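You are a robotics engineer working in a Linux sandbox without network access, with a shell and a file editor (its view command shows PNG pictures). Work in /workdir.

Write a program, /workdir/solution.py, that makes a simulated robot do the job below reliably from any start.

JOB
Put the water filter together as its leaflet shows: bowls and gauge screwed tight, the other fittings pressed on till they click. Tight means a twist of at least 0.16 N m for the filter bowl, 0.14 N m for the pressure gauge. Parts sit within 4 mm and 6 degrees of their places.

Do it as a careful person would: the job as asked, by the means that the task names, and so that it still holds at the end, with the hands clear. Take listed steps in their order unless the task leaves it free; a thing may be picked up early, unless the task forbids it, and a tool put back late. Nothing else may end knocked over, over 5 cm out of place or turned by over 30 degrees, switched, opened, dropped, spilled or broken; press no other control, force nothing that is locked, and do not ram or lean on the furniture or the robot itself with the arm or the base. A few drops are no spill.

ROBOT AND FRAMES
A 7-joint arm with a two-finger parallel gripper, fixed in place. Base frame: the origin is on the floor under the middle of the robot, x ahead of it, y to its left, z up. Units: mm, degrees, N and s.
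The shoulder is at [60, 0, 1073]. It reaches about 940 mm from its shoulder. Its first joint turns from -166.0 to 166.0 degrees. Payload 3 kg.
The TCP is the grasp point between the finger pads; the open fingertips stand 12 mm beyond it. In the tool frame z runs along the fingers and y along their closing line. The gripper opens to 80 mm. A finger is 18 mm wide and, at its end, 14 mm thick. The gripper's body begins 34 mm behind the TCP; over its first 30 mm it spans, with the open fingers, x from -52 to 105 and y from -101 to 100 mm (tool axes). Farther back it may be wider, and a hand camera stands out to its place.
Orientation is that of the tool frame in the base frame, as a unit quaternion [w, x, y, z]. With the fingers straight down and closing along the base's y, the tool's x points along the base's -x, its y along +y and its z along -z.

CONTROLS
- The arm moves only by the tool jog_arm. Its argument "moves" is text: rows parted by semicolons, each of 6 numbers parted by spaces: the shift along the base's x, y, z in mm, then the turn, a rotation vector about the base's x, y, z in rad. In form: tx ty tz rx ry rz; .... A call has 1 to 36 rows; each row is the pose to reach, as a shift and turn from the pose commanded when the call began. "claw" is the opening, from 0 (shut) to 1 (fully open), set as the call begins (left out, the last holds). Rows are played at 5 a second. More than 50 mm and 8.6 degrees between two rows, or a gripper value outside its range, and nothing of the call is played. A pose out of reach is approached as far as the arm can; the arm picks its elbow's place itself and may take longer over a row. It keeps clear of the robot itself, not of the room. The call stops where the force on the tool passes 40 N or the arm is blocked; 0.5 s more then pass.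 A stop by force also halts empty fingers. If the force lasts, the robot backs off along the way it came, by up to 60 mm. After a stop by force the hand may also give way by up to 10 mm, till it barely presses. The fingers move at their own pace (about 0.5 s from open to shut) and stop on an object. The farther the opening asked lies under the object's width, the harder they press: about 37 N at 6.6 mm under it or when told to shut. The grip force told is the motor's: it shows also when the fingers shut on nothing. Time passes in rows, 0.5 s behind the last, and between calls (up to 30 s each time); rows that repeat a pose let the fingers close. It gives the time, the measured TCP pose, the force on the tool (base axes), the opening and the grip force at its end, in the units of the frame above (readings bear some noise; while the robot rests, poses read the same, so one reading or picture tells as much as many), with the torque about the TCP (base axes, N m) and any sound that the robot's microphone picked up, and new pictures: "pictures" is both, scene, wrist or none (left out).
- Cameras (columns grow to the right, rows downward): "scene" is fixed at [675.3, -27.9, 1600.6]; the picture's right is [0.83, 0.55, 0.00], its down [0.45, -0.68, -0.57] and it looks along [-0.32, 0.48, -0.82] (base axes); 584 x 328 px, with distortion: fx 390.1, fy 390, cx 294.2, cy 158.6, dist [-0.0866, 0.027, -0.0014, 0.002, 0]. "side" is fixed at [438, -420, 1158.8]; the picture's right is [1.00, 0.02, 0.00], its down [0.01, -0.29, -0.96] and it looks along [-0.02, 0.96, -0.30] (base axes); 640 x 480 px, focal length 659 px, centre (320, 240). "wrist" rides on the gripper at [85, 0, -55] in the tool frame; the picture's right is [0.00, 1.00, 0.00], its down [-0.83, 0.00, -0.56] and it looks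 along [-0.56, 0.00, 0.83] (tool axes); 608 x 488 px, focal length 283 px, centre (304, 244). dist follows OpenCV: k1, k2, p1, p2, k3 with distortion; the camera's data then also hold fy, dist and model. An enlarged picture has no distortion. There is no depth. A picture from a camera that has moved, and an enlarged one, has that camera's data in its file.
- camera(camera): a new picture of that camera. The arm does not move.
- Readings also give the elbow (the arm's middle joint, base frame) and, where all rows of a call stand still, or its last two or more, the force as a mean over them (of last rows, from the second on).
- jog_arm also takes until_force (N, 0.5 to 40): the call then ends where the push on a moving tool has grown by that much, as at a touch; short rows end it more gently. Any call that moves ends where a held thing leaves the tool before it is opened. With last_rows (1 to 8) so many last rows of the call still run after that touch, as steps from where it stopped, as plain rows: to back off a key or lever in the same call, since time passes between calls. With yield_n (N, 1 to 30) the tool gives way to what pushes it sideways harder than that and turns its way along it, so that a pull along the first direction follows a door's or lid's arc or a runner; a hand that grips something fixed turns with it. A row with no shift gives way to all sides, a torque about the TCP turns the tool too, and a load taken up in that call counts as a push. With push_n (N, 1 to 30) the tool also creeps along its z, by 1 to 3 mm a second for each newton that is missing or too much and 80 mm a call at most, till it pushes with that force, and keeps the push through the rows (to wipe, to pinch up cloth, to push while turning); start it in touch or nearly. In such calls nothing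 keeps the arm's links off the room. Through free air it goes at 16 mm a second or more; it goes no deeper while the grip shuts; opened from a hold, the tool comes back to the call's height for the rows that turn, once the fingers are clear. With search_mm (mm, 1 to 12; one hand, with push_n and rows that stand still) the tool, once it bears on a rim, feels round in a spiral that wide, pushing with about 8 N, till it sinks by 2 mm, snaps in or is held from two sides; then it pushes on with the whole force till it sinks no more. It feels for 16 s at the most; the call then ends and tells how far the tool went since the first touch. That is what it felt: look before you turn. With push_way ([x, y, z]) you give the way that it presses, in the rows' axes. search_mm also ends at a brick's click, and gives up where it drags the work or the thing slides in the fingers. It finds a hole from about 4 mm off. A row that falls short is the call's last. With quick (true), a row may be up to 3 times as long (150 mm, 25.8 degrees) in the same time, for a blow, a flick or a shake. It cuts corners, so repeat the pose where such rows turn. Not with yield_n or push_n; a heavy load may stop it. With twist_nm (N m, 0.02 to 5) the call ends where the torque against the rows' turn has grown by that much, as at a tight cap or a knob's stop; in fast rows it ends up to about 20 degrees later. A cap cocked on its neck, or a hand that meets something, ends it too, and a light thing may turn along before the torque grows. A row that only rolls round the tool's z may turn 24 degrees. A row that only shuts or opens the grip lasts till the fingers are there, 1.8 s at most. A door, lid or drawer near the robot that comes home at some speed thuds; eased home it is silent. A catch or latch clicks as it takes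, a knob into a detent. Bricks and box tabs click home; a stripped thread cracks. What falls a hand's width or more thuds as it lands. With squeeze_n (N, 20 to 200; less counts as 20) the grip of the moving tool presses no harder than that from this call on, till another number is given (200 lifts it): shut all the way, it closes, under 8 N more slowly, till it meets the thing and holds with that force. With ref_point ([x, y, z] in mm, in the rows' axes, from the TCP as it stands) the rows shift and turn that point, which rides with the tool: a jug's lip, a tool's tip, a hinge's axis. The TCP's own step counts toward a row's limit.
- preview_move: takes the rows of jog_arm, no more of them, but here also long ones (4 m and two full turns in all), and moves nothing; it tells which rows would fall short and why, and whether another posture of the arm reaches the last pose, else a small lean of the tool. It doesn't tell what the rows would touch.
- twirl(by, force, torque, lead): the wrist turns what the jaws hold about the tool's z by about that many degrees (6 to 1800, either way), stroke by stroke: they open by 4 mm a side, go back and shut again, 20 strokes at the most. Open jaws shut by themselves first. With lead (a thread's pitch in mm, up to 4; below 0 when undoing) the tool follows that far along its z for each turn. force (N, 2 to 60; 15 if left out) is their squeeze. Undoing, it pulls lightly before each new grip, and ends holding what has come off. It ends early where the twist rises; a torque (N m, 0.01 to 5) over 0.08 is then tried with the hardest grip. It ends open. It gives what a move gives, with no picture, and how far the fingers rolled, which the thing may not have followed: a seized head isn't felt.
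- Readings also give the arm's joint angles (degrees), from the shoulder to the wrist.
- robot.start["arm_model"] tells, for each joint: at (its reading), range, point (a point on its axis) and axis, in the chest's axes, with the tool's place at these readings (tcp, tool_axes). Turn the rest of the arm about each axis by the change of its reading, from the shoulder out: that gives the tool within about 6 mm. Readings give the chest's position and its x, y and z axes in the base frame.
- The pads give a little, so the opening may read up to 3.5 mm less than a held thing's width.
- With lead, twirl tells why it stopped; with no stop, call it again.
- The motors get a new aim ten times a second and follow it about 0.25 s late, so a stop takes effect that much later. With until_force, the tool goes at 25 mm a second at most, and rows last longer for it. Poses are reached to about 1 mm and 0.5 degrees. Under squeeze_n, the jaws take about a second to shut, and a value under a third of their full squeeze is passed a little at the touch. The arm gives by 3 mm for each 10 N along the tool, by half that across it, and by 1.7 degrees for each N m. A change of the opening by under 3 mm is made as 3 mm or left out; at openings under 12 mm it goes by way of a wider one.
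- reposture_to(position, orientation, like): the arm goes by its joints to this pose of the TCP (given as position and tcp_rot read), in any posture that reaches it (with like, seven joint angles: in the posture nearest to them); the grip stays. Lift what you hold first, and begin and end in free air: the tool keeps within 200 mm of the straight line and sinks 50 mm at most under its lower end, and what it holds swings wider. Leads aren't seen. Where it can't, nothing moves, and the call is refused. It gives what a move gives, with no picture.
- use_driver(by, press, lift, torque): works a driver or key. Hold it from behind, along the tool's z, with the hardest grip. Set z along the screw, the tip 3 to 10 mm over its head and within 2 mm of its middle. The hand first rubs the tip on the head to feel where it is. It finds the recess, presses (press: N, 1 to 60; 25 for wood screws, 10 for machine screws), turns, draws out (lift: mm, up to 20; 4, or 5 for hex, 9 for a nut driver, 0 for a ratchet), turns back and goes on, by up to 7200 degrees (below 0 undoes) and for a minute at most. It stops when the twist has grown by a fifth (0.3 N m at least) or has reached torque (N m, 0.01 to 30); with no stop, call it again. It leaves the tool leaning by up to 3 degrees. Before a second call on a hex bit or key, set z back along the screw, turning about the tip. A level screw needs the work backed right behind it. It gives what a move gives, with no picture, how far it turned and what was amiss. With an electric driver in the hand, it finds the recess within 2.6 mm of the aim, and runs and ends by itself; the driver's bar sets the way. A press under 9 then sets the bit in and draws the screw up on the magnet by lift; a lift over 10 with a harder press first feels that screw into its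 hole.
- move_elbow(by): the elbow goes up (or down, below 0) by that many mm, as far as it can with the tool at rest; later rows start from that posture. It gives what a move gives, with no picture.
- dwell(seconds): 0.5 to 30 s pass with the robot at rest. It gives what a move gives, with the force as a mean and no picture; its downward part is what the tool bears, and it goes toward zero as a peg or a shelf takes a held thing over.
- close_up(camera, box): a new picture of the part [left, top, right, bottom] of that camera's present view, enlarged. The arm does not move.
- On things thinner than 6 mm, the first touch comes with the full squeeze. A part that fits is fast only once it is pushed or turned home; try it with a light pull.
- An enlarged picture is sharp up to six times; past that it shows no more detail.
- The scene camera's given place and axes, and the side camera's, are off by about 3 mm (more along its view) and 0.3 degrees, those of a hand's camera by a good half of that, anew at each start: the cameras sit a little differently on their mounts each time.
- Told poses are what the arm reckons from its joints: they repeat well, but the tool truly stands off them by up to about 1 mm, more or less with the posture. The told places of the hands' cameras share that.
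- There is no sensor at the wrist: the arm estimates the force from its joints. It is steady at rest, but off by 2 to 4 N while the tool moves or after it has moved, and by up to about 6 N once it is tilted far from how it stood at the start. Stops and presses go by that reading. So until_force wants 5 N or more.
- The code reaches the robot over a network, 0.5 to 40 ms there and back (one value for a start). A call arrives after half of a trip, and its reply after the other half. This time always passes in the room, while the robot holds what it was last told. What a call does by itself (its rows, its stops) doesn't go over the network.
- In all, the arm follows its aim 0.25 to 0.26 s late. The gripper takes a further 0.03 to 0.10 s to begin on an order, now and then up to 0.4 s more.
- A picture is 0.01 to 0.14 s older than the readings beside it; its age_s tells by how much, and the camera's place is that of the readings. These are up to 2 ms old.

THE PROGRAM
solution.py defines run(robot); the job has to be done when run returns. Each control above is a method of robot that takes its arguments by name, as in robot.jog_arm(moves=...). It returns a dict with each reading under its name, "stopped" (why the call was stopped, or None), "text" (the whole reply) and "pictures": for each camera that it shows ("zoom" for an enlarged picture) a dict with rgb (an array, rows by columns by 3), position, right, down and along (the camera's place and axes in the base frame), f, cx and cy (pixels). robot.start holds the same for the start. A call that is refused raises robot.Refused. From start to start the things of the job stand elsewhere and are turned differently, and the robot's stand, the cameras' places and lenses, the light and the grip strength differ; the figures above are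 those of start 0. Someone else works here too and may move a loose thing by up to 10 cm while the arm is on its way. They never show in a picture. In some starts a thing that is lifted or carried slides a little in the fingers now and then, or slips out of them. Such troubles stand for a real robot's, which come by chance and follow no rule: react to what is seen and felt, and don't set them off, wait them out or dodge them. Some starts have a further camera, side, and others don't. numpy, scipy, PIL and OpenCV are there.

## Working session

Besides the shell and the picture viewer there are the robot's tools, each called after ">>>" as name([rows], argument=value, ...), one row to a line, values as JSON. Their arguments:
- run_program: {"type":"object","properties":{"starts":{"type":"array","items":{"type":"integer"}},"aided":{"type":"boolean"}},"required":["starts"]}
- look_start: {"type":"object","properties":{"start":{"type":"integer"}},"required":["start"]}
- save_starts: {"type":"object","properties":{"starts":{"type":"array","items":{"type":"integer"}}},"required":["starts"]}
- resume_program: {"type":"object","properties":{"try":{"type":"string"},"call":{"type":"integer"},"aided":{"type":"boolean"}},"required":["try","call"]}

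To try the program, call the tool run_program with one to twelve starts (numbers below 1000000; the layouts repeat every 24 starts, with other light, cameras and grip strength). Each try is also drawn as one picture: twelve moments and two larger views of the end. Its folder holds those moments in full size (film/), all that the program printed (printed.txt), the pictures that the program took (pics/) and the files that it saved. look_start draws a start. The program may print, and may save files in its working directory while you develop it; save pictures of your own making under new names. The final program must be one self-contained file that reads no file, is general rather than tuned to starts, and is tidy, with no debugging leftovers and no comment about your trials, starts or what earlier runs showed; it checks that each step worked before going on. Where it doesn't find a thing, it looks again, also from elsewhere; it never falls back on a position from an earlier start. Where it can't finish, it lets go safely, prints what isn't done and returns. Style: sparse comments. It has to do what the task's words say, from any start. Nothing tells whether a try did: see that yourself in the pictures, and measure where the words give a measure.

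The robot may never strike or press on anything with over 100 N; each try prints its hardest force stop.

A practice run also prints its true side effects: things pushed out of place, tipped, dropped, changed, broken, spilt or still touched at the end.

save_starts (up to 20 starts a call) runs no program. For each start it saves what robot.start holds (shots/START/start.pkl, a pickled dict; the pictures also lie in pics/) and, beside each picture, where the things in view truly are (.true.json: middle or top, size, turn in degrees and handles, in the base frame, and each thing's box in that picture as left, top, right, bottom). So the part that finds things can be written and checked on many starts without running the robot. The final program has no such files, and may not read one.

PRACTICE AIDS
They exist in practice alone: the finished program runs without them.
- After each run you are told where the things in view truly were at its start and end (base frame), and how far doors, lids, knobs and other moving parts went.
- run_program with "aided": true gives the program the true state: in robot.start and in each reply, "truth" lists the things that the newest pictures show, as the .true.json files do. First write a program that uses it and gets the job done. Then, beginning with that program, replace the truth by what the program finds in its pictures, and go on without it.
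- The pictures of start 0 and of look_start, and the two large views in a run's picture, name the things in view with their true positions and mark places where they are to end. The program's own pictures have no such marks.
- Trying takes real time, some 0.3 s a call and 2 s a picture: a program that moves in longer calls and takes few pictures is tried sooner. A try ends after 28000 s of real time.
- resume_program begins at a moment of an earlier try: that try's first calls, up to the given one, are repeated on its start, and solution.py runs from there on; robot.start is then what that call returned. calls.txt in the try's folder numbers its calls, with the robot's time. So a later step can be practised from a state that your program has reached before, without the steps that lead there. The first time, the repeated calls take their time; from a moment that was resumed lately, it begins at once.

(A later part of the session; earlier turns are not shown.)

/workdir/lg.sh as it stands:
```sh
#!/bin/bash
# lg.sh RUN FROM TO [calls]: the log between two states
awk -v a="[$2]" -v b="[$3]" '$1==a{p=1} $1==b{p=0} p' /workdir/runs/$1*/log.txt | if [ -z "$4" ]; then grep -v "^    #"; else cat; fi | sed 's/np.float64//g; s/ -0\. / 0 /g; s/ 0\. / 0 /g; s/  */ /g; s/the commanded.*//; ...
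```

```bash
cd /workdir && for s in 51 58 52 60; do echo == $s; ./lg.sh 022_start$s 0 100 | grep -A9 "take inlet" | grep -v "^\[\|follow filter base"; done
```

```text
== 51
take inlet elbow at [249.3 598. 740. ] -> table cost 10.3 lean 22,52 grip 5
 follow inlet elbow True score 0.94 share 0.70 moved [ 2. -0.8 0 ] 2.4 err [ 0.2 -0.1 0 ] tilt 90.0/91 yaw 116.1/-63.0
deliver inlet elbow table
 fit hand inlet elbow score 0.62 share 0.49 by [ 0.2 -0.8 0 ] [-0.9 -2.1 -0.9] 
 in hand: SLID [-0.2 -0.6 -0.1] turned [-0.9 -2.1 -0.9] err [-0.1 0.5 -0.4] tilt 16.9/16 yaw -121.1/59.0
take inlet elbow at [170.6 611. 746. ] -> seat cost 2.6 lean 22,22 grip 1
 follow inlet elbow True score 0.43 share 0.67 moved [-7.8 6.4 0 ] 14.4 err [ 2.5 -1.3 0 ] tilt 0.0/0 yaw -105.6/50.0
deliver inlet elbow seat
 fit hand inlet elbow score 0.56 share 0.47 by [-0.3 0.1 0.8] [ 0.2 -0.4 -0.1] 
 in hand: err [-3.4 -2. -0.7] tilt 0.3/1 yaw 130.2/-75.0
 fit hand inlet elbow score 0.49 share 0.40 by [-0.6 0.3 0.7] [ 0.2 0.3 -0.1] 
 in hand: err [-2.7 -1.8 -0.1] tilt 0.3/1 yaw 130.2/-75.0
== 58
take inlet elbow at [361.8 576.5 740. ] -> table cost 10.6 lean 30,45 grip 5
 follow inlet elbow True score 0.90 share 0.72 moved [0.4 1. 0 ] 0.9 err [ 1.5 -1.6 0 ] tilt 90.0/91 yaw -1.0/180.0
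deliver inlet elbow table
 fit hand inlet elbow score 0.90 share 0.45 by [ 0.6 1.1 -0.8] [-1.6 0.8 1.8] 
 in hand: SLID [ 0.7 1.4 -0.8] turned [-1.6 0.8 1.8] err [ 0.3 -1.6 -0.4] tilt 14.6/16 yaw -92.8/88.0
take inlet elbow at [158.2 549.1 746. ] -> seat cost 2.6 lean 22,22 grip 1
 follow inlet elbow True score 0.63 share 0.67 moved [-13.2 2.7 0 ] 21.8 err [ 2.6 -0.7 0 ] tilt 0.0/0 yaw -68.2/82.0
deliver inlet elbow seat
 fit hand inlet elbow score 0.77 share 0.47 by [ 1.1 1.5 -1.4] [0.4 1.4 0.1] 
 in hand: SLID [-0.3 1.6 1.7] turned [-0.4 1.4 0 ] err [-0.1 -1.6 -1.5] tilt 1.4/0 yaw -137.9/12.0
 fit hand inlet elbow score 0.78 share 0.41 by [ 0.4 0.4 0 ] [0.1 1.7 0 ] 
 in hand: err [-0.6 -1.9 -1.5] tilt 0.3/2 yaw -137.8/12.0
== 52
take inlet elbow at [205.9 517. 740. ] -> table cost 13.0 lean 2,2 grip 6
 follow inlet elbow True score 0.92 share 0.60 moved [ 1.7 -0.5 0 ] 0.4 err [ 1.7 0.6 0 ] tilt 90.0/91 yaw 51.6/-129.0
deliver inlet elbow table
 fit hand inlet elbow score 0.70 share 0.47 by [ 2.1 -0.8 -0.9] [-0.9 -6.4 -1.2] 
 in hand: SLID [ 1.6 -0.6 -1.6] turned [-0.9 -6.4 -1.2] err [ 0.2 -0.5 1. ] tilt 89.3/91 yaw -88.6/90.0
take inlet elbow at [ 58.4 649.5 740. ] -> table cost 9.5 lean 30,45 grip 5
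 follow inlet elbow True score 0.90 share 0.72 moved [-0.2 2.6 0 ] 3.4 err [-1.1 1.1 0 ] tilt 90.0/91 yaw -93.4/88.0
deliver inlet elbow table
 fit hand inlet elbow score 0.90 share 0.45 by [-0.2 -1.4 -0.7] [-0.9 3.3 0.8] 
 in hand: SLID [ 0.5 -1.3 -0.5] turned [-0.9 3.3 0.8] err [ 0.6 1.8 -0.1] tilt 11.9/16 yaw -91.6/89.0
take inlet elbow at [ 58.4 649.5 746. ] -> seat cost 2.6 lean 22,22 grip 1
 follow inlet elbow True score 0.27 share 0.64 moved [ 1.1 -0.8 0 ] 41.1 err [13.9 -0.6 0 ] tilt 0.0/0 yaw -131.1/82.0
TROUBLE the inlet elbow wasn't caught
survey
 follow inlet elbow False score 0.00 share 3.11 moved [0. 0 0.] 0.0 err [ 65.9 -76.6 0 ] tilt 0.0/0 yaw -131.1/-30.0
 missing [] leaflets 1
take inlet elbow at [-13.1 728.4 746. ] -> seat cost 3.3 lean 22,22 grip 1
 follow inlet elbow True score 0.94 share 0.69 moved [ 2.9 -0.5 0 ] 0.7 err [0.9 0.9 0 ] tilt 0.0/0 yaw 148.7/-30.0
deliver inlet elbow seat
 fit hand inlet elbow score 0.66 share 0.42 by [-0.1 0 1. ] [ 0.1 0.4 -0.1] 
 in hand: err [0.5 0.7 0.2] tilt 0.3/0 yaw 133.0/-46.0
 fit hand inlet elbow score 0.67 share 0.43 by [-0.2 -0.5 0.9] [-0. 0.1 -0.2] 
 in hand: err [1.2 0.7 0.2] tilt 0.3/0 yaw 133.0/-46.0
== 60
take inlet elbow at [157.1 646.5 740. ] -> table cost 13.5 lean 9,9 grip 6
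 follow inlet elbow True score 0.91 share 0.61 moved [ 0.7 -0.1 0 ] 1.1 err [-0. 0.1 0 ] tilt 90.0/91 yaw 135.1/-46.0
deliver inlet elbow table
TROUBLE stopped in row 15: the held thing left the tool; 
survey
 missing [] leaflets 2
take inlet elbow at [120. 559.4 740. ] -> table cost 10.5 lean 44,30 grip 3
 follow inlet elbow True score 0.91 share 0.67 moved [ 1.4 -0.1 0 ] 0.5 err [ 0.3 0.2 0 ] tilt 90.0/91 yaw -125.0/55.0
deliver inlet elbow table
TROUBLE stopped in row 5: the held thing left the tool; 
survey
 missing [] leaflets 2
take inlet elbow at [ 99.9 619.9 740. ] -> table cost 11.4 lean 22,52 grip 5
 follow inlet elbow True score 0.91 share 0.69 moved [ 2.1 -0.7 0 ] 1.0 err [ 0.9 -0.5 0 ] tilt 90.0/91 yaw 123.3/-56.0
deliver inlet elbow table
 fit hand inlet elbow score 0.65 share 0.52 by [ 0.5 -0.6 -0.2] [-1.6 -2.5 0 ] 
 in hand: SLID [ 0 -0.3 -0.3] turned [-1.6 -2.5 0 ] err [ 0.3 0.2 -0.2] tilt 17.5/16 yaw -91.8/89.0
take inlet elbow at [130.8 547.2 746. ] -> seat cost 3.1 lean 22,22 grip 1
 follow inlet elbow True score 0.92 share 0.68 moved [-9.8 3.7 0 ] 5.1 err [ 0.4 -0.1 0 ] tilt 0.0/0 yaw -95.1/86.0
deliver inlet elbow seat
 fit hand inlet elbow score 0.53 share 0.48 by [ 0.2 -0.1 -0.2] [ 0.1 1.1 -0.1] 
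 in hand: err [1.1 0.4 0.4] tilt 0.4/0 yaw 131.5/-47.0
 fit hand inlet elbow score 0.65 share 0.43 by [ 0.2 -0.3 -0.1] [ 0.2 1.6 -0.1] 
 in hand: err [ 0.6 -0.2 -0.4] tilt 0.4/0 yaw 131.5/-47.0
```

```bash
cd /workdir && for s in 49 54 55 56 57 60; do echo == $s; grep -v "^\[" runs/022_start$s/log.txt | awk '/^take/{t=$0} /^    #/{p2=p1;p1=$0} /left the tool/ && /TROUBLE/{print t; print p2; print p1}' | sed 's/np.float64//g; s/  */ /g; s/stopped in row/ROW/; s/: the held.*//' | cut -c1-190; done
```

```text
== 49
take inlet elbow at [560.7 316.5 740. ] -> table cost 10.0 lean 30,45 grip 5
 #433 t969.5 n4 {'claw': 0, 'squeeze_n': 200} p[568.7, 322.1, 748.2] F[-1.7, -1.9, 0.0] Tz-0.22 w36.5 q3 24.1 
 #434 t971.6 n31 {} p[568.9, 315.8, 793.0] F[-2.0, -0.3, -1.8] Tz-0.43 w0.0 q3 20.9 ROW 7
== 54
take pressure gauge at [385. 550.3 744.1] -> seat cost 1.6 lean 15,14 grip 0
 #283 t703.0 n4 {'claw': 0, 'squeeze_n': 200} p[384.2, 549.6, 749.9] F[-1.0, -1.4, -0.4] Tz-0.04 w30.0 q3 0.6 
 #284 t705.2 n16 {} p[388.3, 522.6, 882.3] F[-1.3, -1.1, -1.5] Tz-0.06 w0.0 q3 13.3 ROW 8
== 55
take seal at [446.5 305.7 736. ] -> seat cost 0.5 lean 0,0 grip 0
 #28 t93.3 n4 {'claw': 0, 'squeeze_n': 20} p[447.0, 306.4, 748.4] F[-0.2, -2.3, 1.2] Tz-0.1 w26.6 q3 3.6 
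 #29 t94.7 n21 {} p[452.1, 313.0, 788.5] F[-0.7, -2.0, -0.1] Tz-0.11 w14.4 q3 4.8 ROW 4
take tap knob at [625.2 543.2 741.9] -> table cost 4.8 lean 7,7 grip 0
 #80 t212.1 n4 {'claw': 0, 'squeeze_n': 200} p[623.7, 542.8, 752.9] F[0.1, -1.8, -0.5] Tz-0.05 w29.5 q3 13.7 
 #81 t214.5 n28 {} p[526.3, 590.8, 897.4] F[0.1, -1.5, 0.8] Tz-0.14 w0.0 q3 14.4 ROW 10
== 56
take filter bowl at [661.6 450.2 758.5] -> table cost 11.1 lean 0,0 grip 3
 #64 t188.3 n4 {'claw': 0, 'squeeze_n': 200} p[663.1, 451.7, 761.8] F[-0.8, -0.1, -1.6] Tz0.22 w55.7 q3 -11.8 
 #65 t189.5 n16 {} p[663.4, 451.7, 864.5] F[-0.3, 1.7, 0.6] Tz0.22 w0.0 q3 -14.2 ROW 4
take inlet elbow at [229.7 514.4 740. ] -> table cost 10.4 lean 30,45 grip 5
 #489 t1150.3 n4 {'claw': 0, 'squeeze_n': 200} p[235.4, 517.8, 748.0] F[-0.6, -0.8, 0.7] Tz0.23 w36.7 q3 50.2 
 #490 t1151.9 n17 {} p[222.3, 505.2, 792.0] F[-2.2, 0.9, -1.0] Tz0.46 w0.0 q3 50.9 ROW 5
== 57
take filter bowl at [464.9 299.5 758.5] -> table cost 7.1 lean 7,82 grip 1
 #102 t275.2 n4 {'claw': 0, 'squeeze_n': 200} p[489.9, 354.0, 761.5] F[0.4, -1.0, 0.4] Tz-0.16 w55.6 q3 -2.8 
 #103 t276.4 n31 {} p[489.8, 354.3, 862.7] F[0.0, 0.1, -0.3] Tz-0.25 w0.0 q3 -2.5 ROW 4
== 60
take sediment cartridge at [ 97.8 590.5 777.5] -> seat cost 0.0 lean 0,0 grip 0
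 #85 t245.8 n4 {'claw': 0, 'squeeze_n': 200} p[99.2, 590.4, 812.4] F[0.5, 0.1, -0.7] Tz0.13 w38.4 q3 -16.3 
 #86 t249.7 n23 {} p[284.0, 569.7, 876.3] F[-1.3, 0.5, -0.4] Tz-0.08 w0.0 q3 -38.1 ROW 18
take inlet elbow at [157.1 646.5 740. ] -> table cost 13.5 lean 9,9 grip 6
 #447 t1057.2 n4 {'claw': 0, 'squeeze_n': 200} p[161.9, 642.4, 744.8] F[1.1, 0.7, -1.1] Tz-0.11 w31.9 q3 -22.0 
 #448 t1060.8 n27 {} p[147.0, 599.8, 785.9] F[0.3, 0.1, -0.9] Tz-0.07 w0.0 q3 -32.3 ROW 15
take inlet elbow at [120. 559.4 740. ] -> table cost 10.5 lean 44,30 grip 3
 #465 t1103.7 n4 {'claw': 0, 'squeeze_n': 200} p[112.8, 564.3, 747.2] F[-0.7, 2.7, 0.2] Tz0.11 w36.7 q3 -9.6 
 #466 t1105.0 n17 {} p[110.7, 559.2, 791.0] F[-1.0, 1.5, -2.6] Tz-0.02 w0.0 q3 -8.4 ROW 5
```

```bash
cd /workdir && ./lg.sh 022_start59 0 100 | tail -n +45 | cut -c1-150; tail -22 runs/022_start59/log.txt | grep "    #" | sed 's/np.float64//g; s/  */ /g; s/the commanded.*//' | cut -c1-200
```

```text
deliver ceramic cartridge seat
 fit hand ceramic cartridge score 0.78 share 0.82 by [ 0.3 -0.6 -0.1] [-0.3 -1.2 0 ] 
 in hand: err [ 0.5 0 0.3] tilt 0.2/0 yaw 90.3/68.0
 follow filter base True score 0.74 share 0.84 moved [0.2 0.3 0 ] 0.0 err [0.9 0.3 0 ] tilt 0.0/0 yaw -44.8/-45.0
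 follow filter base True score 0.75 share 0.81 moved [-0.2 -1. 0 ] 0.4 err [1.6 0.4 0 ] tilt 0.0/0 yaw -45.1/-45.0
 fit seat ceramic cartridge score 0.83 share 1.00 by [-0.1 0.7 -0.8] [ 0.5 0.3 0 ] err [ 1.3 0.6 -0.3] tilt 0.6/0 yaw -45.1/68.0
[11] call 68 cpu 70
take carbon cartridge at [361. 790.9 777.5] -> table cost 3.6 lean 22,22 grip 0
 follow carbon cartridge True score 0.80 share 1.00 moved [ 1.3 0.2 0 ] 0.0 err [-0.7 0.1 0.5] tilt 0.0/0 yaw -0.0/83.0
[12] call 73 cpu 74
deliver carbon cartridge table
 fit hand carbon cartridge score 0.65 share 0.79 by [ 0.7 -0.3 -1.4] [-0.2 -0.7 0 ] 
 in hand: SLID [-1.6 -0.5 0.9] turned [ 0.2 -0.7 0.1] err [ 1.3 0 -1.1] tilt 0.9/0 yaw 0.3/-158.0
[13] call 79 cpu 74
take tap knob at [548.1 642.3 741.9] -> table cost 4.1 lean 15,15 grip 0
 follow tap knob False score 0.00 share 0.60 moved [0. 0 0.] 0.0 err [-41.9 69.3 -0.1] tilt 0.0/0 yaw -0.0/-130.0
TROUBLE the tap knob isn't where it was
[14] call 85 cpu 77
survey
 follow filter base True score 0.76 share 0.91 moved [-1.1 0.3 0 ] 0.0 err [0.5 0.7 0 ] tilt 0.0/0 yaw -45.1/-45.0
 follow tap knob False score 0.00 share 2.78 moved [0. 0 0.] 0.0 err [-41.9 69.3 -0.1] tilt 0.0/0 yaw -0.0/-130.0
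 missing [] leaflets 1
[15] call 93 cpu 81
take carbon cartridge at [149. 670.9 777.5] -> seat cost 0.0 lean 0,0 grip 0
 follow carbon cartridge True score 0.44 share 1.00 moved [ 0 0.1 0 ] 0.0 err [-0. -0.9 0.5] tilt 0.0/0 yaw 0.0/-158.0
[16] call 98 cpu 82
deliver carbon cartridge seat
 fit hand carbon cartridge score 0.86 share 0.80 by [ 0.4 -0.5 -0.3] [-0.2 -1.6 0 ] 
 in hand: SLID [-1.4 -0.6 0.3] turned [ 0.2 -1.6 0 ] err [ 0.9 1. -0.3] tilt 1.3/1 yaw 104.7/-83.0
 follow filter base True score 0.83 share 0.71 moved [ 1.9 -0.5 0 ] 0.1 err [2.1 0.6 0 ] tilt 0.0/0 yaw -45.3/-45.0
 follow filter base True score 0.79 share 0.69 moved [ 0 0 -0.] 0.0 err [1.1 0.6 0 ] tilt 0.0/0 yaw -45.3/-45.0
 fit seat carbon cartridge score 0.86 share 1.00 by [-1.3 0.5 -1.7] [0.3 0.3 0 ] err [ 1. 1.8 -1.2] tilt 0.4/0 yaw -45.3/-88.0
[17] call 105 cpu 83
take inlet elbow at [418.2 726.2 740. ] -> table cost 24.8 lean 5,5 grip 7
 follow inlet elbow True score 0.93 share 0.66 moved [ 0.5 -0.8 0 ] 1.4 err [-0.9 0.5 0 ] tilt 90.0/91 yaw 39.4/-141.0
[18] call 110 cpu 85
deliver inlet elbow table
 fit hand inlet elbow score 0.88 share 0.41 by [-6.4 -0.8 3.4] [-0.4 9.1 0.2] 
 in hand: SLID [-5.6 -0.7 2.3] turned [-0.4 9.1 0.2] err [-3.7 -4.9 -3.1] tilt 90.1/90 yaw 59.8/-120.0
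TROUBLE the inlet elbow met something
[19] call 115 cpu 85
survey
 follow filter base True score 0.74 share 0.69 moved [-0.2 0.5 0 ] 0.0 err [0.9 1.1 0 ] tilt 0.0/0 yaw -45.2/-45.0
 missing [] leaflets 1
[20] call 123 cpu 89
deliver inlet elbow table
 fit hand inlet elbow score 0.91 share 0.55 by [ 7.2 0 -3.6] [ 0.3 -8.3 -0.9] 
 in hand: SLID [ 6.1 0 -3.5] turned [ 0.3 -8.3 -0.9] err [ 0.6 -0.9 0.5] tilt 89.6/90 yaw -118.6/61.0
[21] call 128 cpu 89
take sediment cartridge at [304.3 634.4 777.5] -> seat cost 0.0 lean 0,0 grip 0
 follow sediment cartridge True score 0.76 share 1.00 moved [ 2.4 0 0 ] 0.0 err [1.7 0.5 0.5] tilt 0.0/0 yaw 0.0/-77.0
[22] call 133 cpu 90
deliver sediment cartridge seat
 fit hand sediment cartridge score 0.82 share 0.69 by [ 0 -0.6 0.5] [-0.2 0.3 0 ] 
 in hand: err [ 0.7 -0.6 -0.3] tilt 0.2/0 yaw 90.3/-106.0
 follow filter base True score 0.88 share 0.49 moved [ 1.8 -0.6 0 ] 0.0 err [1.3 0.8 0 ] tilt 0.0/0 yaw -45.2/-45.0
 follow filter base True score 0.90 share 0.47 moved [-0. -0.2 0 ] 0.0 err [ 2.3 -0.4 0 ] tilt 0.0/0 yaw -45.3/-45.0
 fit seat sediment cartridge score 0.89 share 0.69 by [-0.4 -0.2 -0.5] [-0. -0.2 0 ] err [ 1.4 -0.5 0 ] tilt 0.2/0 yaw -45.3/-106.0
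[23] call 140 cpu 91
take filter bowl at [223. 518.9 758.5] -> seat cost 3.7 lean 45,45 grip 0
 follow filter bowl True score 0.54 share 0.86 moved [ 0.8 1. 0 ] 1.1 err [ 0.2 -0.2 0.5] tilt 90.0/90 yaw -26.9/-120.0
[24] call 145 cpu 94
deliver filter bowl seat
 fit hand filter bowl score 0.61 share 0.70 by [ 0.6 -0.5 -1. ] [ 0.7 0.1 0 ] 
 in hand: err [1. 1.1 0.9] tilt 0.4/1 yaw 164.7/-25.0
 follow filter base None score 0.55 share 0.04 moved [0. 0 0.] 0.0 err [ 2.3 -0.4 0 ] tilt 0.0/0 yaw -45.3/-45.0
 fit hand filter bowl score 0.61 share 0.70 by [ 0.7 -0.2 -1. ] [ 0.3 0.2 0 ] 
 in hand: err [0.7 0.7 0.5] tilt 0.4/1 yaw 164.7/-25.0
 follow filter base None score 0.62 share 0.15 moved [0. 0 0.] 0.0 err [ 2.3 -0.4 0 ] tilt 0.0/0 yaw -45.3/-45.0
[25] call 152 cpu 95
screw filter bowl
 follow filter base True score 0.79 share 0.31 moved [-0.4 0.5 0 ] 0.0 err [0.9 1. 0 ] tilt 0.0/0 yaw -45.3/-45.0
TROUBLE the arm fell short
 #153 t418.9 n1 {'claw': (0.84)} p[481.3, 554.2, 952.9] F[-0.5, -0.9, -1.7] Tz-0.25 w66.4 q3 41.7 
 #154 t421.2 n9 {} p[479.9, 554.6, 951.7] F[0.0, -0.3, 0.6] Tz0.07 w66.4 q3 27.8 
 #155 t422.1 n2 {'pictures': 'wrist'} p[479.5, 555.1, 952.0] F[0.9, -0.1, 0.8] Tz0.02 w66.4 q3 27.8 
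 #156 t425.5 n13 {'until_force': 8} p[478.9, 555.3, 891.9] F[-0.2, 0.1, 1.2] Tz-0.04 w66.4 q3 26.0 
 #157 t427.0 n4 {'claw': 0, 'squeeze_n': 200} p[478.4, 554.7, 891.7] F[-4.5, -4.1, 2.2] Tz-0.07 w56.4 q3 26.1 
 #158 t430.7 n16 {'twist_nm': 0.45} p[478.7, 555.2, 890.4] F[-4.3, -4.7, 2.4] Tz-0.15 w56.4 q3 5.4 
 #159 t432.4 n1 {'claw': (0.84)} p[478.3, 554.9, 890.4] F[0.0, 0.7, 1.3] Tz-0.15 w67.2 q3 5.4 
 #160 t436.3 n17 {} p[482.4, 555.4, 890.2] F[1.5, 0.6, -0.5] Tz-0.07 w67.2 q3 27.3 
 #161 t437.8 n4 {'claw': 0, 'squeeze_n': 200} p[481.3, 554.9, 890.0] F[-1.3, -5.1, 0.3] Tz-0.12 w56.4 q3 27.1 
 #162 t441.9 n16 {'twist_nm': 0.45} p[477.7, 554.9, 888.6] F[-6.1, -6.7, -0.2] Tz-0.02 w56.4 q3 6.1 
 #163 t443.8 n1 {'claw': (0.84)} p[477.1, 554.2, 888.6] F[0.6, -0.3, 0.8] Tz-0.03 w67.2 q3 6.1 
 #164 t447.6 n17 {} p[481.4, 557.2, 890.2] F[0.4, 1.2, 0.7] Tz-0.09 w67.2 q3 28.2 
 #165 t449.2 n4 {'claw': 0, 'squeeze_n': 200} p[481.2, 555.3, 890.4] F[-1.9, -4.8, 2.3] Tz-0.04 w55.2 q3 28.1 
 #166 t452.9 n16 {'twist_nm': 0.45} p[478.6, 555.7, 889.3] F[-5.5, -7.2, 5.6] Tz-0.06 w55.2 q3 7.4 
 #167 t455.0 n1 {'claw': (0.84)} p[481.0, 551.7, 888.6] F[5.8, -4.0, -0.8] Tz-0.16 w66.8 q3 7.4 
 #168 t458.9 n17 {} p[478.3, 564.6, 891.6] F[4.6, 8.6, 6.9] Tz-0.07 w66.4 q3 28.8 
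 #169 t460.1 n3 {} p[478.3, 564.6, 891.6] F[4.6, 8.6, 6.9] Tz-0.1 w66.4 q3 28.8 
 #170 t461.1 n3 {} p[478.5, 560.3, 929.7] F[0.0, 0.5, -18.3] Tz-0.11 w67.2 q3 30.5 
```

```bash
cd /workdir && ls runs/022_start59/ runs/022_start59/film runs/022_start59/pics | head -80 | tr '\n' ' '; tail -5 runs/022_start59/calls.txt | cut -c1-700
```

```text
runs/022_start59/: calls.txt film film.png log.txt look0005.pkl look0007.pkl look0009.pkl look0011.pkl look0014.pkl look0018.pkl look0022.pkl look0025.pkl look0029.pkl look0034.pkl look0037.pkl look0041.pkl look0046.pkl look0049.pkl look0053.pkl look0059.pkl look0063.pkl look0068.pkl look0071.pkl look0076.pkl look0083.pkl look0087.pkl look0089.pkl look0091.pkl look0093.pkl look0096.pkl look0100.pkl look0105.pkl look0108.pkl look0112.pkl look0117.pkl look0119.pkl look0121.pkl look0123.pkl look0125.pkl look0131.pkl look0135.pkl look0140.pkl look0143.pkl look0147.pkl look0149.pkl look0155.pkl pics printed.txt solution.py states.pkl  runs/022_start59/film: 00_0s.png 01_21s.png 02_66s.png 03_95s.png 04_119s.png 05_146s.png 06_184s.png 07_228s.png 08_270s.png 09_342s.png 10_406s.png 11_461s.png  runs/022_start59/pics: 000_scene.json 000_scene.png 000_side.json 000_side.png 000_wrist.json 000_wrist.png 003_zoom.json 003_zoom.png 006_wrist.json 006_wrist.png 009_wrist.json 009_wrist.png 011_wrist.json 166 452.9 s jog_arm
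167 455.0 s jog_arm
168 458.9 s jog_arm
169 460.1 s jog_arm
170 461.1 s jog_arm
```

View /workdir/runs/022_start59/film.png

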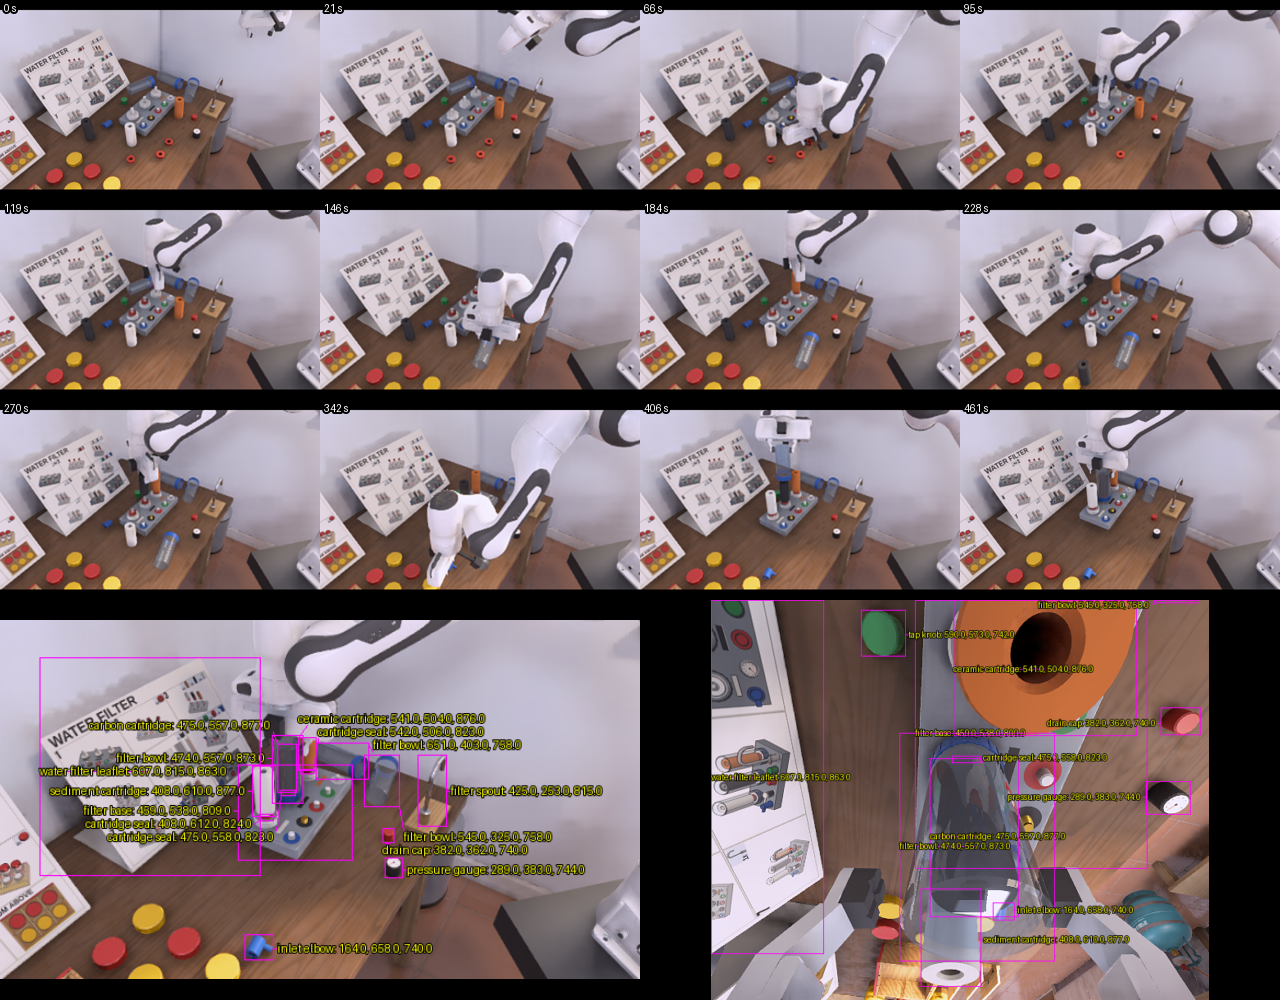

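```bash
cd /workdir && grep -n "screw\|TROUBLE" runs/022_start57/log.txt | cut -c1-100; awk '/^screw/{p=1} p' runs/022_start57/log.txt | sed 's/np.float64//g; s/  */ /g; s/the commanded.*//; s/.claw.: 0, .squeeze_n.: 200/SHUT/' | cut -c1-140 | head -64
```

```text
24:TROUBLE the seal wasn't caught
181:TROUBLE stopped in row 4: the held thing left the tool; the commanded pose is now the measured o
240:screw filter bowl
283:TROUBLE the arm fell short
300:screw filter bowl
312:TROUBLE the arm fell short
328:screw filter bowl
338:TROUBLE the filter bowl doesn't tighten
screw filter bowl
 #139 t368.8 n1 {'claw': (0.84)} p[352.9, 520.7, 954.6] F[0.9, -0.6, -2.4] Tz-0.32 w66.6 q3 23.8 
 #140 t371.4 n9 {} p[351.3, 518.8, 952.0] F[-0.2, 0.2, -0.4] Tz-0.15 w66.6 q3 22.7 
 #141 t372.3 n2 {'pictures': 'wrist'} p[351.1, 518.9, 951.7] F[-0.2, 0.2, -0.3] Tz-0.15 w66.6 q3 22.7 
 follow filter base True score 0.58 share 0.40 moved [-0.2 -0.4 0. ] 0.0 err [-0.1 -2.9 0. ] tilt 0.0/0 yaw -42.7/-43.0
 #142 t375.7 n13 {'until_force': 8} p[350.3, 518.6, 891.3] F[-0.5, -0.1, 0.5] Tz-0.18 w66.6 q3 21.4 
 #143 t377.3 n4 {SHUT} p[350.1, 519.5, 891.7] F[1.3, 3.0, 0.3] Tz-0.21 w56.0 q3 21.2 
 #144 t381.0 n16 {'twist_nm': 0.45} p[350.9, 520.9, 890.7] F[1.7, 9.6, 0.1] Tz-0.16 w56.0 q3 0.5 
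 #145 t382.7 n1 {'claw': (0.84)} p[352.0, 521.6, 890.2] F[-0.3, -0.4, -0.2] Tz-0.12 w66.8 q3 0.6 
 #146 t386.4 n16 {} p[349.8, 513.7, 890.1] F[-0.1, 0.0, -1.0] Tz-0.21 w66.8 q3 20.0 
 #147 t388.0 n4 {SHUT} p[348.7, 516.0, 890.4] F[1.5, 7.5, 0.0] Tz-0.25 w55.6 q3 20.0 
 #148 t392.1 n16 {'twist_nm': 0.45} p[353.6, 518.3, 890.0] F[6.2, 6.3, 1.1] Tz-0.25 w55.6 q3 0.9 
 #149 t394.7 n1 {'claw': (0.84)} p[354.7, 519.5, 889.1] F[-0.1, 1.1, -0.9] Tz-0.29 w67.6 q3 1.0 
 #150 t398.5 n16 {} p[347.1, 514.9, 888.2] F[0.4, 0.1, -0.2] Tz-0.14 w67.6 q3 20.8 
 #151 t400.0 n4 {SHUT} p[348.4, 513.8, 888.3] F[0.9, -2.3, -1.3] Tz-0.23 w55.8 q3 20.7 
 #152 t404.2 n16 {'twist_nm': 0.45} p[353.0, 521.0, 888.0] F[6.4, 4.3, 0.1] Tz-0.11 w55.8 q3 1.5 
 #153 t406.1 n1 {'claw': (0.84)} p[354.1, 521.7, 887.8] F[0.1, -0.2, -0.8] Tz-0.12 w66.8 q3 1.7 
 #154 t409.9 n16 {} p[346.1, 515.9, 888.2] F[0.1, 0.8, -0.4] Tz-0.21 w66.8 q3 21.4 
 #155 t411.4 n4 {SHUT} p[347.2, 514.6, 888.1] F[1.2, -4.0, 0.5] Tz-0.25 w55.6 q3 21.2 
 #156 t415.6 n16 {'twist_nm': 0.45} p[351.6, 522.6, 888.9] F[4.5, 7.8, 3.2] Tz-0.09 w55.6 q3 2.0 
 #157 t417.2 n1 {'claw': (0.84)} p[352.8, 523.3, 888.8] F[0.6, 0.1, -0.3] Tz-0.25 w66.6 q3 2.2 
 #158 t420.9 n16 {} p[347.4, 513.9, 883.4] F[0.1, -0.3, -0.4] Tz-0.19 w66.6 q3 21.6 
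 #159 t422.5 n4 {SHUT} p[346.9, 514.2, 883.4] F[0.4, -1.2, -1.4] Tz-0.22 w55.6 q3 21.6 
 #160 t426.6 n16 {'twist_nm': 0.45} p[352.8, 519.1, 883.0] F[5.2, 4.2, -6.8] Tz0.01 w55.6 q3 2.1 
 #161 t428.4 n1 {'claw': (0.84)} p[353.6, 519.8, 882.0] F[0.5, 0.1, -0.7] Tz-0.08 w67.6 q3 2.1 
 #162 t432.4 n17 {} p[347.9, 516.2, 888.0] F[0.3, -3.0, 0.2] Tz-0.34 w67.8 q3 22.0 
 #163 t433.9 n4 {SHUT} p[348.6, 514.8, 887.8] F[1.5, -4.6, 0.1] Tz-0.33 w55.6 q3 22.0 
 #164 t441.6 n36 {'twist_nm': 0.45} p[351.8, 521.2, 886.5] F[4.0, -0.5, 3.1] Tz-0.24 w55.6 q3 5.5 
 #165 t444.8 n13 {'twist_nm': 0.45} p[352.3, 520.3, 887.1] F[9.2, 5.1, 5.1] Tz-0.21 w55.6 q3 2.6 
 #166 t446.8 n1 {'claw': (0.84)} p[353.2, 521.1, 886.5] F[0.3, -1.0, -0.1] Tz-0.24 w67.6 q3 2.8 
 #167 t450.8 n17 {} p[345.2, 514.4, 879.9] F[1.3, 0.2, 0.0] Tz-0.26 w67.6 q3 23.3 
 #168 t452.3 n4 {SHUT} p[345.8, 513.7, 880.0] F[-0.7, -3.6, 0.1] Tz-0.26 w55.6 q3 23.3 
 #169 t460.9 n36 {'twist_nm': 0.45} p[349.9, 519.2, 879.3] F[-0.8, 2.9, -8.3] Tz-0.17 w55.6 q3 15.1 
 #170 t468.6 n36 {'twist_nm': 0.45} p[352.4, 517.1, 881.9] F[-0.2, -0.1, -19.2] Tz-0.08 w55.6 q3 5.2 
 #171 t470.8 n8 {'twist_nm': 0.45} p[349.7, 519.2, 884.6] F[-0.1, 1.0, -18.5] Tz-0.2 w55.6 q3 3.8 
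 #172 t472.2 n1 {'claw': (0.84)} p[349.2, 519.1, 884.9] F[-0.3, -0.7, -0.5] Tz-0.11 w66.6 q3 3.8 
 #173 t476.1 n17 {} p[351.2, 516.6, 889.6] F[-0.3, -4.0, -0.1] Tz-0.11 w66.8 q3 23.3 
 #174 t477.7 n4 {SHUT} p[352.3, 515.2, 889.7] F[2.8, -8.4, 0.5] Tz-0.03 w55.8 q3 23.5 
 #175 t485.4 n36 {'twist_nm': 0.45} p[352.2, 515.6, 888.8] F[2.5, -20.2, 13.8] Tz-0.19 w55.6 q3 15.3 
 #176 t493.1 n36 {'twist_nm': 0.45} p[347.9, 520.8, 887.8] F[-3.8, -15.9, 19.3] Tz-0.16 w55.6 q3 5.4 
 #177 t495.3 n8 {'twist_nm': 0.45} p[347.5, 520.8, 887.6] F[-9.6, -9.2, 24.4] Tz-0.19 w55.6 q3 3.6 
 #178 t497.1 n1 {'claw': (0.84)} p[347.4, 520.7, 887.6] F[0.7, -0.3, -0.3] Tz-0.2 w66.8 q3 3.7 
 #179 t500.8 n16 {} p[353.0, 519.1, 872.2] F[-1.1, 4.8, 0.4] Tz-0.29 w67.4 q3 24.1 
TROUBLE the arm fell short
 #180 t502.0 n3 {} p[352.9, 519.1, 872.2] F[-0.6, 4.7, 0.3] Tz-0.29 w67.4 q3 24.0 
 #181 t503.1 n3 {} p[353.1, 517.9, 922.0] F[0.4, -0.4, -0.2] Tz-0.29 w66.8 q3 26.6 
[23] call 181 cpu 99
survey
 #182 t506.1 n12 {} p[286.4, 479.9, 1096.4] F[-1.4, 0.0, 0.4] Tz-0.3 w66.8 q3 26.3 
 #183 t507.0 n2 {'pictures': 'wrist'} p[286.6, 480.6, 1096.7] F[-1.2, 0.1, 0.9] Tz-0.29 w66.8 q3 26.3 
 follow filter base False score 0.02 share 0.63 moved [0. 0. 0.] 0.0 err [ 9.9 -33.9 0. ] tilt 0.0/0 yaw -42.7/-112.0
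 #184 t510.6 n8 {} p[88.6, 565.8, 1097.7] F[0.7, 1.0, 0.5] Tz-0.22 w66.8 q3 36.1 
 #185 t511.6 n2 {'pictures': 'wrist'} p[87.8, 565.4, 1097.9] F[-0.4, 0.8, 0.2] Tz-0.2 w66.8 q3 35.9 
 #186 t515.0 n14 {} p[446.9, 322.1, 1098.4] F[-0.9, 0.6, 0.7] Tz-0.34 w66.8 q3 14.1 
 #187 t515.9 n2 {'pictures': 'wrist'} p[446.9, 322.3, 1098.4] F[-0.7, 0.6, 0.7] Tz-0.33 w66.8 q3 14.3 
 #188 t518.9 n8 {} p[219.1, 380.6, 1097.9] F[-0.1, 0.1, 0.4] Tz-0.22 w66.8 q3 16.1 
 #189 t520.6 n2 {'pictures': 'wrist'} p[218.8, 379.6, 1098.0] F[-0.8, 0.6, 0.7] Tz-0.29 w66.8 q3 16.0 
 follow filter bowl False score 0.10 share 1.53 moved [0. 0. 0.] 0.0 err [-52.2 -33.2 0.5] tilt 90.0/90 yaw -61.8/34.0
 missing [] leaflets 1
[24] call 189 cpu 107
screw filter bowl
 #190 t529.0 n1 {'claw': (0.84)} p[218.8, 379.6, 1098.0] F[-0.8, 0.5, 0.6] Tz-0.28 w66.8 q3 16.0 
 #191 t531.4 n9 {} p[349.7, 519.8, 968.5] F[-0.4, 0.4, 0.4] Tz-0.2 w66.8 q3 15.4 
 #192 t532.4 n2 {'pictures': 'wrist'} p[349.5, 519.1, 967.8] F[1.2, 0.9, -0.2] Tz-0.16 w66.8 q3 15.4 
```

```bash
cd /workdir && for s in 51 52; do awk '/^screw/{p=1} p' runs/022_start$s/log.txt | sed 's/np.float64//g; s/  */ /g; s/the commanded.*//; s/.claw.: 0, .squeeze_n.: 200/SHUT/; s/.twist_nm.: 0.45/TW/; s/.claw.: (0.84)/OPEN/' | cut -c1-100 | sed -n '6,24p'; echo; done; grep -n "far > \|commanded" src/*.py dev/*.py | head
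```

```text
 #107 t274.3 n13 {'until_force': 8} p[487.2, 613.6, 892.2] F[1.2, -0.6, -0.6] Tz0.25 w66.9 q3 18.1 
 #108 t275.8 n4 {SHUT} p[486.9, 613.2, 892.2] F[-1.5, -0.6, -0.3] Tz0.19 w56.6 q3 18.1 
 #109 t279.5 n16 {TW} p[485.1, 613.6, 891.1] F[-5.5, -3.3, 1.8] Tz-0.08 w56.6 q3 -1.4 
 #110 t281.2 n1 {OPEN} p[484.4, 613.2, 890.8] F[0.8, -0.4, 0.6] Tz-0.07 w67.6 q3 -1.4 
 #111 t284.9 n16 {} p[489.2, 613.4, 889.2] F[0.3, 0.7, -0.9] Tz0.1 w67.6 q3 20.1 
 #112 t286.4 n4 {SHUT} p[488.1, 612.5, 889.5] F[-3.3, -3.2, 0.5] Tz0.09 w55.9 q3 20.1 
 #113 t290.1 n16 {TW} p[485.1, 614.3, 888.5] F[-6.6, -4.6, 0.2] Tz0.18 w55.9 q3 0.5 
 #114 t291.9 n1 {OPEN} p[485.0, 614.1, 888.2] F[-0.2, -0.8, -1.1] Tz0.21 w66.9 q3 0.3 
 #115 t295.6 n16 {} p[489.6, 613.9, 890.0] F[0.8, -0.1, -0.6] Tz-0.06 w66.9 q3 21.8 
 #116 t297.1 n4 {SHUT} p[488.0, 612.8, 889.6] F[-1.8, -4.0, -0.3] Tz-0.01 w55.9 q3 21.8 
 #117 t301.2 n16 {TW} p[485.1, 614.2, 888.5] F[-5.4, -4.9, 3.1] Tz-0.03 w55.9 q3 1.8 
 #118 t303.0 n1 {OPEN} p[483.8, 613.1, 888.1] F[0.2, -0.7, -0.9] Tz-0.03 w66.9 q3 1.8 
 #119 t306.7 n16 {} p[490.5, 615.8, 886.9] F[1.1, -0.5, -1.3] Tz-0.16 w66.9 q3 22.4 
 #120 t308.2 n4 {SHUT} p[489.6, 615.2, 887.2] F[-3.6, -5.0, 0.8] Tz-0.07 w56.6 q3 22.4 
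 #121 t311.9 n16 {TW} p[484.4, 613.7, 885.3] F[-2.9, -0.9, 0.1] Tz0.12 w56.6 q3 2.7 
 #122 t312.8 n1 {OPEN} p[486.5, 613.2, 886.3] F[0.6, -0.4, -1.3] Tz0.1 w67.6 q3 2.9 
 #123 t316.7 n17 {} p[486.8, 613.8, 886.8] F[1.0, -0.4, -0.7] Tz0.06 w67.6 q3 23.8 
 #124 t318.2 n4 {SHUT} p[487.0, 614.1, 886.8] F[2.7, 0.2, -1.0] Tz0.09 w55.9 q3 23.8 
 #125 t321.9 n16 {TW} p[485.4, 614.2, 885.3] F[-2.1, -0.7, 0.9] Tz0.06 w55.9 q3 2.0 

 #143 t356.4 n13 {'until_force': 8} p[372.9, 592.3, 892.0] F[0.0, 0.1, 0.6] Tz-0.07 w66.8 q3 7.0 
 #144 t358.0 n4 {SHUT} p[372.5, 591.5, 891.9] F[-1.5, -4.8, 1.8] Tz-0.08 w56.2 q3 7.0 
 #145 t361.7 n16 {TW} p[372.3, 591.2, 890.6] F[0.3, -4.7, 3.2] Tz-0.1 w56.2 q3 -13.3 
 #146 t363.1 n1 {OPEN} p[372.2, 591.2, 890.7] F[2.5, 0.0, 0.2] Tz-0.14 w67.2 q3 -13.2 
 #147 t367.0 n17 {} p[373.5, 594.3, 889.7] F[0.3, -1.5, 1.0] Tz0.02 w67.2 q3 9.1 
 #148 t368.5 n4 {SHUT} p[373.2, 592.4, 889.5] F[-3.0, -5.7, 4.0] Tz-0.27 w56.0 q3 9.1 
 #149 t373.5 n16 {TW} p[372.8, 591.8, 888.0] F[-2.5, -8.9, 0.7] Tz-0.07 w56.0 q3 -13.0 
 #150 t374.8 n1 {OPEN} p[372.8, 591.8, 888.1] F[-0.7, -1.9, 0.8] Tz-0.07 w66.8 q3 -13.0 
 #151 t378.6 n16 {} p[372.9, 593.8, 889.8] F[1.2, -2.1, 0.6] Tz-0.04 w66.8 q3 9.5 
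 #152 t380.1 n4 {SHUT} p[372.0, 592.5, 889.5] F[-3.3, -7.0, 0.5] Tz-0.21 w56.4 q3 9.5 
 #153 t383.9 n16 {TW} p[373.8, 592.5, 888.2] F[-0.4, -8.8, 4.3] Tz-0.14 w56.4 q3 -13.0 
 #154 t385.0 n1 {OPEN} p[373.7, 592.4, 888.2] F[0.6, -1.5, 0.4] Tz-0.16 w66.4 q3 -13.0 
 #155 t388.7 n16 {} p[371.9, 594.8, 887.5] F[1.3, -0.7, -0.2] Tz-0.15 w66.4 q3 9.7 
 #156 t390.3 n4 {SHUT} p[370.5, 593.2, 887.0] F[-2.1, -3.1, 1.5] Tz-0.09 w55.6 q3 9.7 
 #157 t394.0 n16 {TW} p[375.1, 593.4, 885.7] F[3.0, -0.3, 1.3] Tz0.1 w55.6 q3 -12.4 
 #158 t394.9 n1 {OPEN} p[374.1, 593.8, 886.4] F[0.6, -1.7, 1.2] Tz-0.06 w66.6 q3 -12.3 
 #159 t398.9 n17 {} p[373.1, 592.6, 886.3] F[0.3, -1.0, 0.5] Tz-0.1 w66.6 q3 10.3 
 #160 t400.4 n4 {SHUT} p[372.2, 591.7, 886.5] F[-1.6, -4.3, 0.6] Tz-0.08 w56.4 q3 10.3 
 #161 t404.2 n16 {TW} p[373.2, 591.9, 885.1] F[1.4, -1.5, 3.2] Tz-0.2 w56.4 q3 -12.1 
```

```bash
cd /workdir && cat > solution.py <<'EOF'
import numpy as np
def run(robot):
    def call(tag, rows, **k):
        r = robot.jog_arm(moves="; ".join(" ".join(f"{v:.4f}" for v in row) for row in rows), **k)
        print(tag, r["time"], r["position"], r["ft_force"], r["width"], r["joint angles"] if tag[0] in "fb" else "", r["stopped"] or "")
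        return r
    roll = lambda a, dz=0: [(0,0,dz*k/16,0,0,np.radians(a)*k/16) for k in range(1,17)]
    Z=[(0,)*6]
    print(robot.start["text"])
    call("up", [(0,0,20,0,0,0),(0,0,40,0,0,0)])
    call("stay", Z*5)
    for i in range(2):
        call("fwd", roll(-120)); call("stay", Z*5); call("back", roll(120)); call("stay", Z*5)
    call("down", [(0,0,-5*k,0,0,0) for k in range(1,9)]); call("stay", Z*5)
    for i in range(2):
        call("shut", Z*4, claw=0, squeeze_n=200)
        r=call("fwd", roll(-120,-1.33), **(dict(twist_nm=0.45) if i else {})); call("stay", Z*5)
        r=call("open", Z, claw=0.84); 
        if i: print(r["text"])
        call("stay", Z*5); call("back", roll(120)); call("stay", Z*5)
EOF
```

```text
(no output)
```

>>> resume_program(try="022_start57", call=142)

```text
start 57: the program ran to its end; ended at 434 s after 26 calls; force stops 0; side effects: none; picture: runs/023_start57/film.png
truly, at the start (base frame, mm): filter base middle [332.0, 502.0, 770.0], turned -42.0 degrees; cartridge seal middle [294.0, 802.0, 736.0], turned -138.0 degrees; sediment cartridge middle [211.0, 362.0, 777.0], turned 145.0 degrees; cartridge seal middle [229.0, 640.0, 736.0], turned 6.0 degrees; carbon cartridge middle [285.0, 709.0, 777.0], turned 121.0 degrees; cartridge seal middle [351.0, 328.0, 736.0], turned 163.0 degrees; ceramic cartridge middle [179.0, 483.0, 777.0], turned 175.0 degrees; filter bowl middle [575.0, 435.0, 758.0], turned 104.0 degrees; filter bowl middle [381.0, 643.0, 758.0], turned 119.0 degrees; filter bowl middle [463.0, 304.0, 758.0], turned 62.0 degrees; inlet elbow middle [143.0, 392.0, 740.0], turned 145.0 degrees; pressure gauge middle [134.0, 692.0, 744.0], turned 178.0 degrees; drain cap middle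 [477.0, 545.0, 740.0], turned 89.0 degrees; tap knob middle [128.0, 551.0, 742.0], turned 34.0 degrees; filter spout middle [332.0, 220.0, 815.0], turned -53.0 degrees; spout holder middle [330.0, 223.0, 743.0], turned -53.0 degrees
truly, at the end (base frame, mm): filter base middle [333.0, 501.0, 770.0], turned -43.0 degrees; cartridge seal middle [413.0, 462.0, 784.0], turned 170.0 degrees; sediment cartridge middle [289.0, 578.0, 837.0], turned -79.0 degrees; cartridge seal middle [351.0, 520.0, 784.0], turned 8.0 degrees; carbon cartridge middle [351.0, 520.0, 837.0], turned -42.0 degrees; cartridge seal middle [289.0, 578.0, 784.0], turned -119.0 degrees; ceramic cartridge middle [413.0, 462.0, 837.0], turned -2.0 degrees; filter bowl middle [351.0, 520.0, 834.0], turned 160.0 degrees; filter bowl middle [381.0, 643.0, 758.0], turned 119.0 degrees; filter bowl middle [416.0, 328.0, 758.0], turned 152.0 degrees; inlet elbow middle [143.0, 392.0, 740.0], turned 145.0 degrees; pressure gauge middle [134.0, 692.0, 744.0], turned 178.0 degrees; drain cap middle [477.0, 545.0, 740.0], turned 89.0 degrees; tap knob middle [128.0, 551.0, 742.0], turned 34.0 degrees; filter spout middle [332.0, 220.0, 815.0], turned -53.0 degrees; water filter leaflet middle [564.0, 720.0, 863.0], turned -46.0 degrees
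, -136.1]
elbow: [191.2, 149.2, 1333.0]
joints allow a turn about the tool's z of: [300.0, -100.0]
chest position: [-0.1, 0.0, 1073.0]
chest axes: [[1.0, 0.0, 0.0], [0.0, 1.0, 0.0], [0.0, 0.0, 1.0]]
up 376.6 [350.6, 518.4, 931.7] [0.0, -0.5, -1.7] 66.6  
stay 378.2 [350.7, 518.5, 931.5] [-0.1, -0.4, -1.3] 66.6  
fwd 381.9 [350.5, 518.8, 931.2] [-0.3, -0.6, -0.3] 66.6 [54.3, 17.8, 6.7, 117.0, -2.7, 45.1, -22.2] 
stay 383.5 [350.5, 518.9, 931.2] [-0.3, -0.6, -0.3] 66.6  
back 387.2 [350.2, 518.8, 931.3] [1.2, -0.7, 0.4] 66.6 [38.8, 19.3, 22.8, 116.4, -10.0, 46.3, -137.4] 
stay 388.8 [350.2, 518.9, 931.4] [1.1, -0.6, 0.4] 66.6  
fwd 392.5 [350.8, 518.6, 931.2] [0.7, -0.6, -0.7] 66.6 [54.9, 17.7, 6.0, 117.1, -2.5, 44.9, -22.3] 
stay 394.1 [350.7, 518.6, 931.1] [0.7, -0.5, -0.8] 66.6  
back 397.8 [350.0, 518.7, 931.0] [0.3, -1.1, -0.7] 66.6 [39.6, 19.2, 22.1, 116.5, -10.0, 46.3, -137.5] 
stay 399.3 [350.2, 518.7, 931.1] [0.5, -0.9, -0.8] 66.6  
down 401.5 [350.3, 518.9, 891.0] [-0.3, -0.7, 0.8] 66.6  
stay 403.0 [350.3, 519.0, 891.3] [-0.3, -0.6, 0.7] 66.6  
shut 404.6 [350.0, 519.9, 891.3] [0.1, 4.1, 0.1] 56.0  
fwd 408.3 [350.5, 521.0, 890.5] [2.9, 7.2, -0.9] 56.0 [60.9, 21.8, -0.1, 117.7, 0.0, 39.8, -24.3] 
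stay 409.9 [350.5, 521.0, 890.5] [2.5, 6.7, -0.8] 56.0  
open 411.6 [351.7, 522.0, 889.9] [-0.6, -1.3, -0.2] 66.8  
stay 413.2 [351.7, 522.0, 889.9] [-0.5, -1.3, -0.4] 66.8  
back 416.9 [350.3, 518.6, 890.1] [0.1, -0.5, -0.2] 66.8 [41.4, 23.3, 19.9, 117.3, -11.8, 41.5, -136.2] 
stay 418.5 [350.3, 518.6, 890.1] [0.1, -0.5, -0.2] 66.8  
shut 420.0 [350.2, 519.5, 890.4] [-1.4, 2.3, -0.6] 56.0  
fwd 423.9 [351.1, 521.0, 889.8] [3.8, 7.8, -0.7] 56.0 [59.7, 22.0, 1.1, 117.7, -0.6, 39.7, -23.6] 
stay 425.4 [351.1, 520.9, 889.8] [3.8, 7.8, -0.7] 56.0  
open 427.6 [351.7, 521.2, 888.9] [0.5, 0.1, -0.3] 66.8  
time: 427.6
position: [351.7, 521.2, 888.9]
tcp_rot: [0.0, -0.674, 0.738, 0.001]
ft_force: [0.5, 0.1, -0.3]
mean force: [0.69, 1.3, -0.77]
wrist_torque: [0.18, 0.05, -0.05]
width: 66.8
grip_force: 0.1
joint angles: [59.6, 22.4, 1.2, 117.1, -0.5, 40.5, -23.8]
elbow: [158.1, 170.1, 1334.1]
joints allow a turn about the tool's z of: [180.0, -220.0]
chest position: [-0.1, 0.0, 1073.0]
chest axes: [[1.0, 0.0, 0.0], [0.0, 1.0, 0.0], [0.0, 0.0, 1.0]]
stay 429.2 [351.7, 521.3, 888.8] [0.4, 0.1, -0.2] 66.8  
back 432.9 [349.7, 518.6, 888.5] [0.2, -0.6, -0.6] 66.8 [40.3, 23.7, 21.1, 117.1, -12.5, 41.7, -135.8] 
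stay 434.5 [349.8, 518.7, 888.6] [0.2, -0.3, -0.8] 66.8
```

```bash
cd /workdir && cat > solution.py <<'EOF'
import numpy as np, cv2
def run(robot):
    def call(tag, rows, **k):
        r = robot.jog_arm(moves="; ".join(" ".join(f"{v:.4f}" for v in row) for row in rows), **k)
        print(tag, r["time"], r["position"], r["ft_force"], r["wrist_torque"], r["width"], r["grip_force"], r["stopped"] or "")
        return r
    ims=[]
    def shot():
        ims.append(robot.close_up(camera="wrist", box=[114,250,494,488])["pictures"]["zoom"]["rgb"])
    Z=[(0,)*6]
    shot()
    call("open", Z, claw=0.84); call("stay", Z*5); shot()
    call("open80", Z, claw=1); call("stay", Z*5); shot()
    call("shut", Z*4, claw=0, squeeze_n=20)
    call("open", Z, claw=0.84); call("stay", Z*5); shot()
    call("up", [(0,0,3*k,0,0,0) for k in range(1,12)], until_force=8)
    cv2.imwrite("m.png", np.vstack([np.hstack(ims[:2]),np.hstack(ims[2:])])[...,::-1])
EOF
```

```text
(no output)
```

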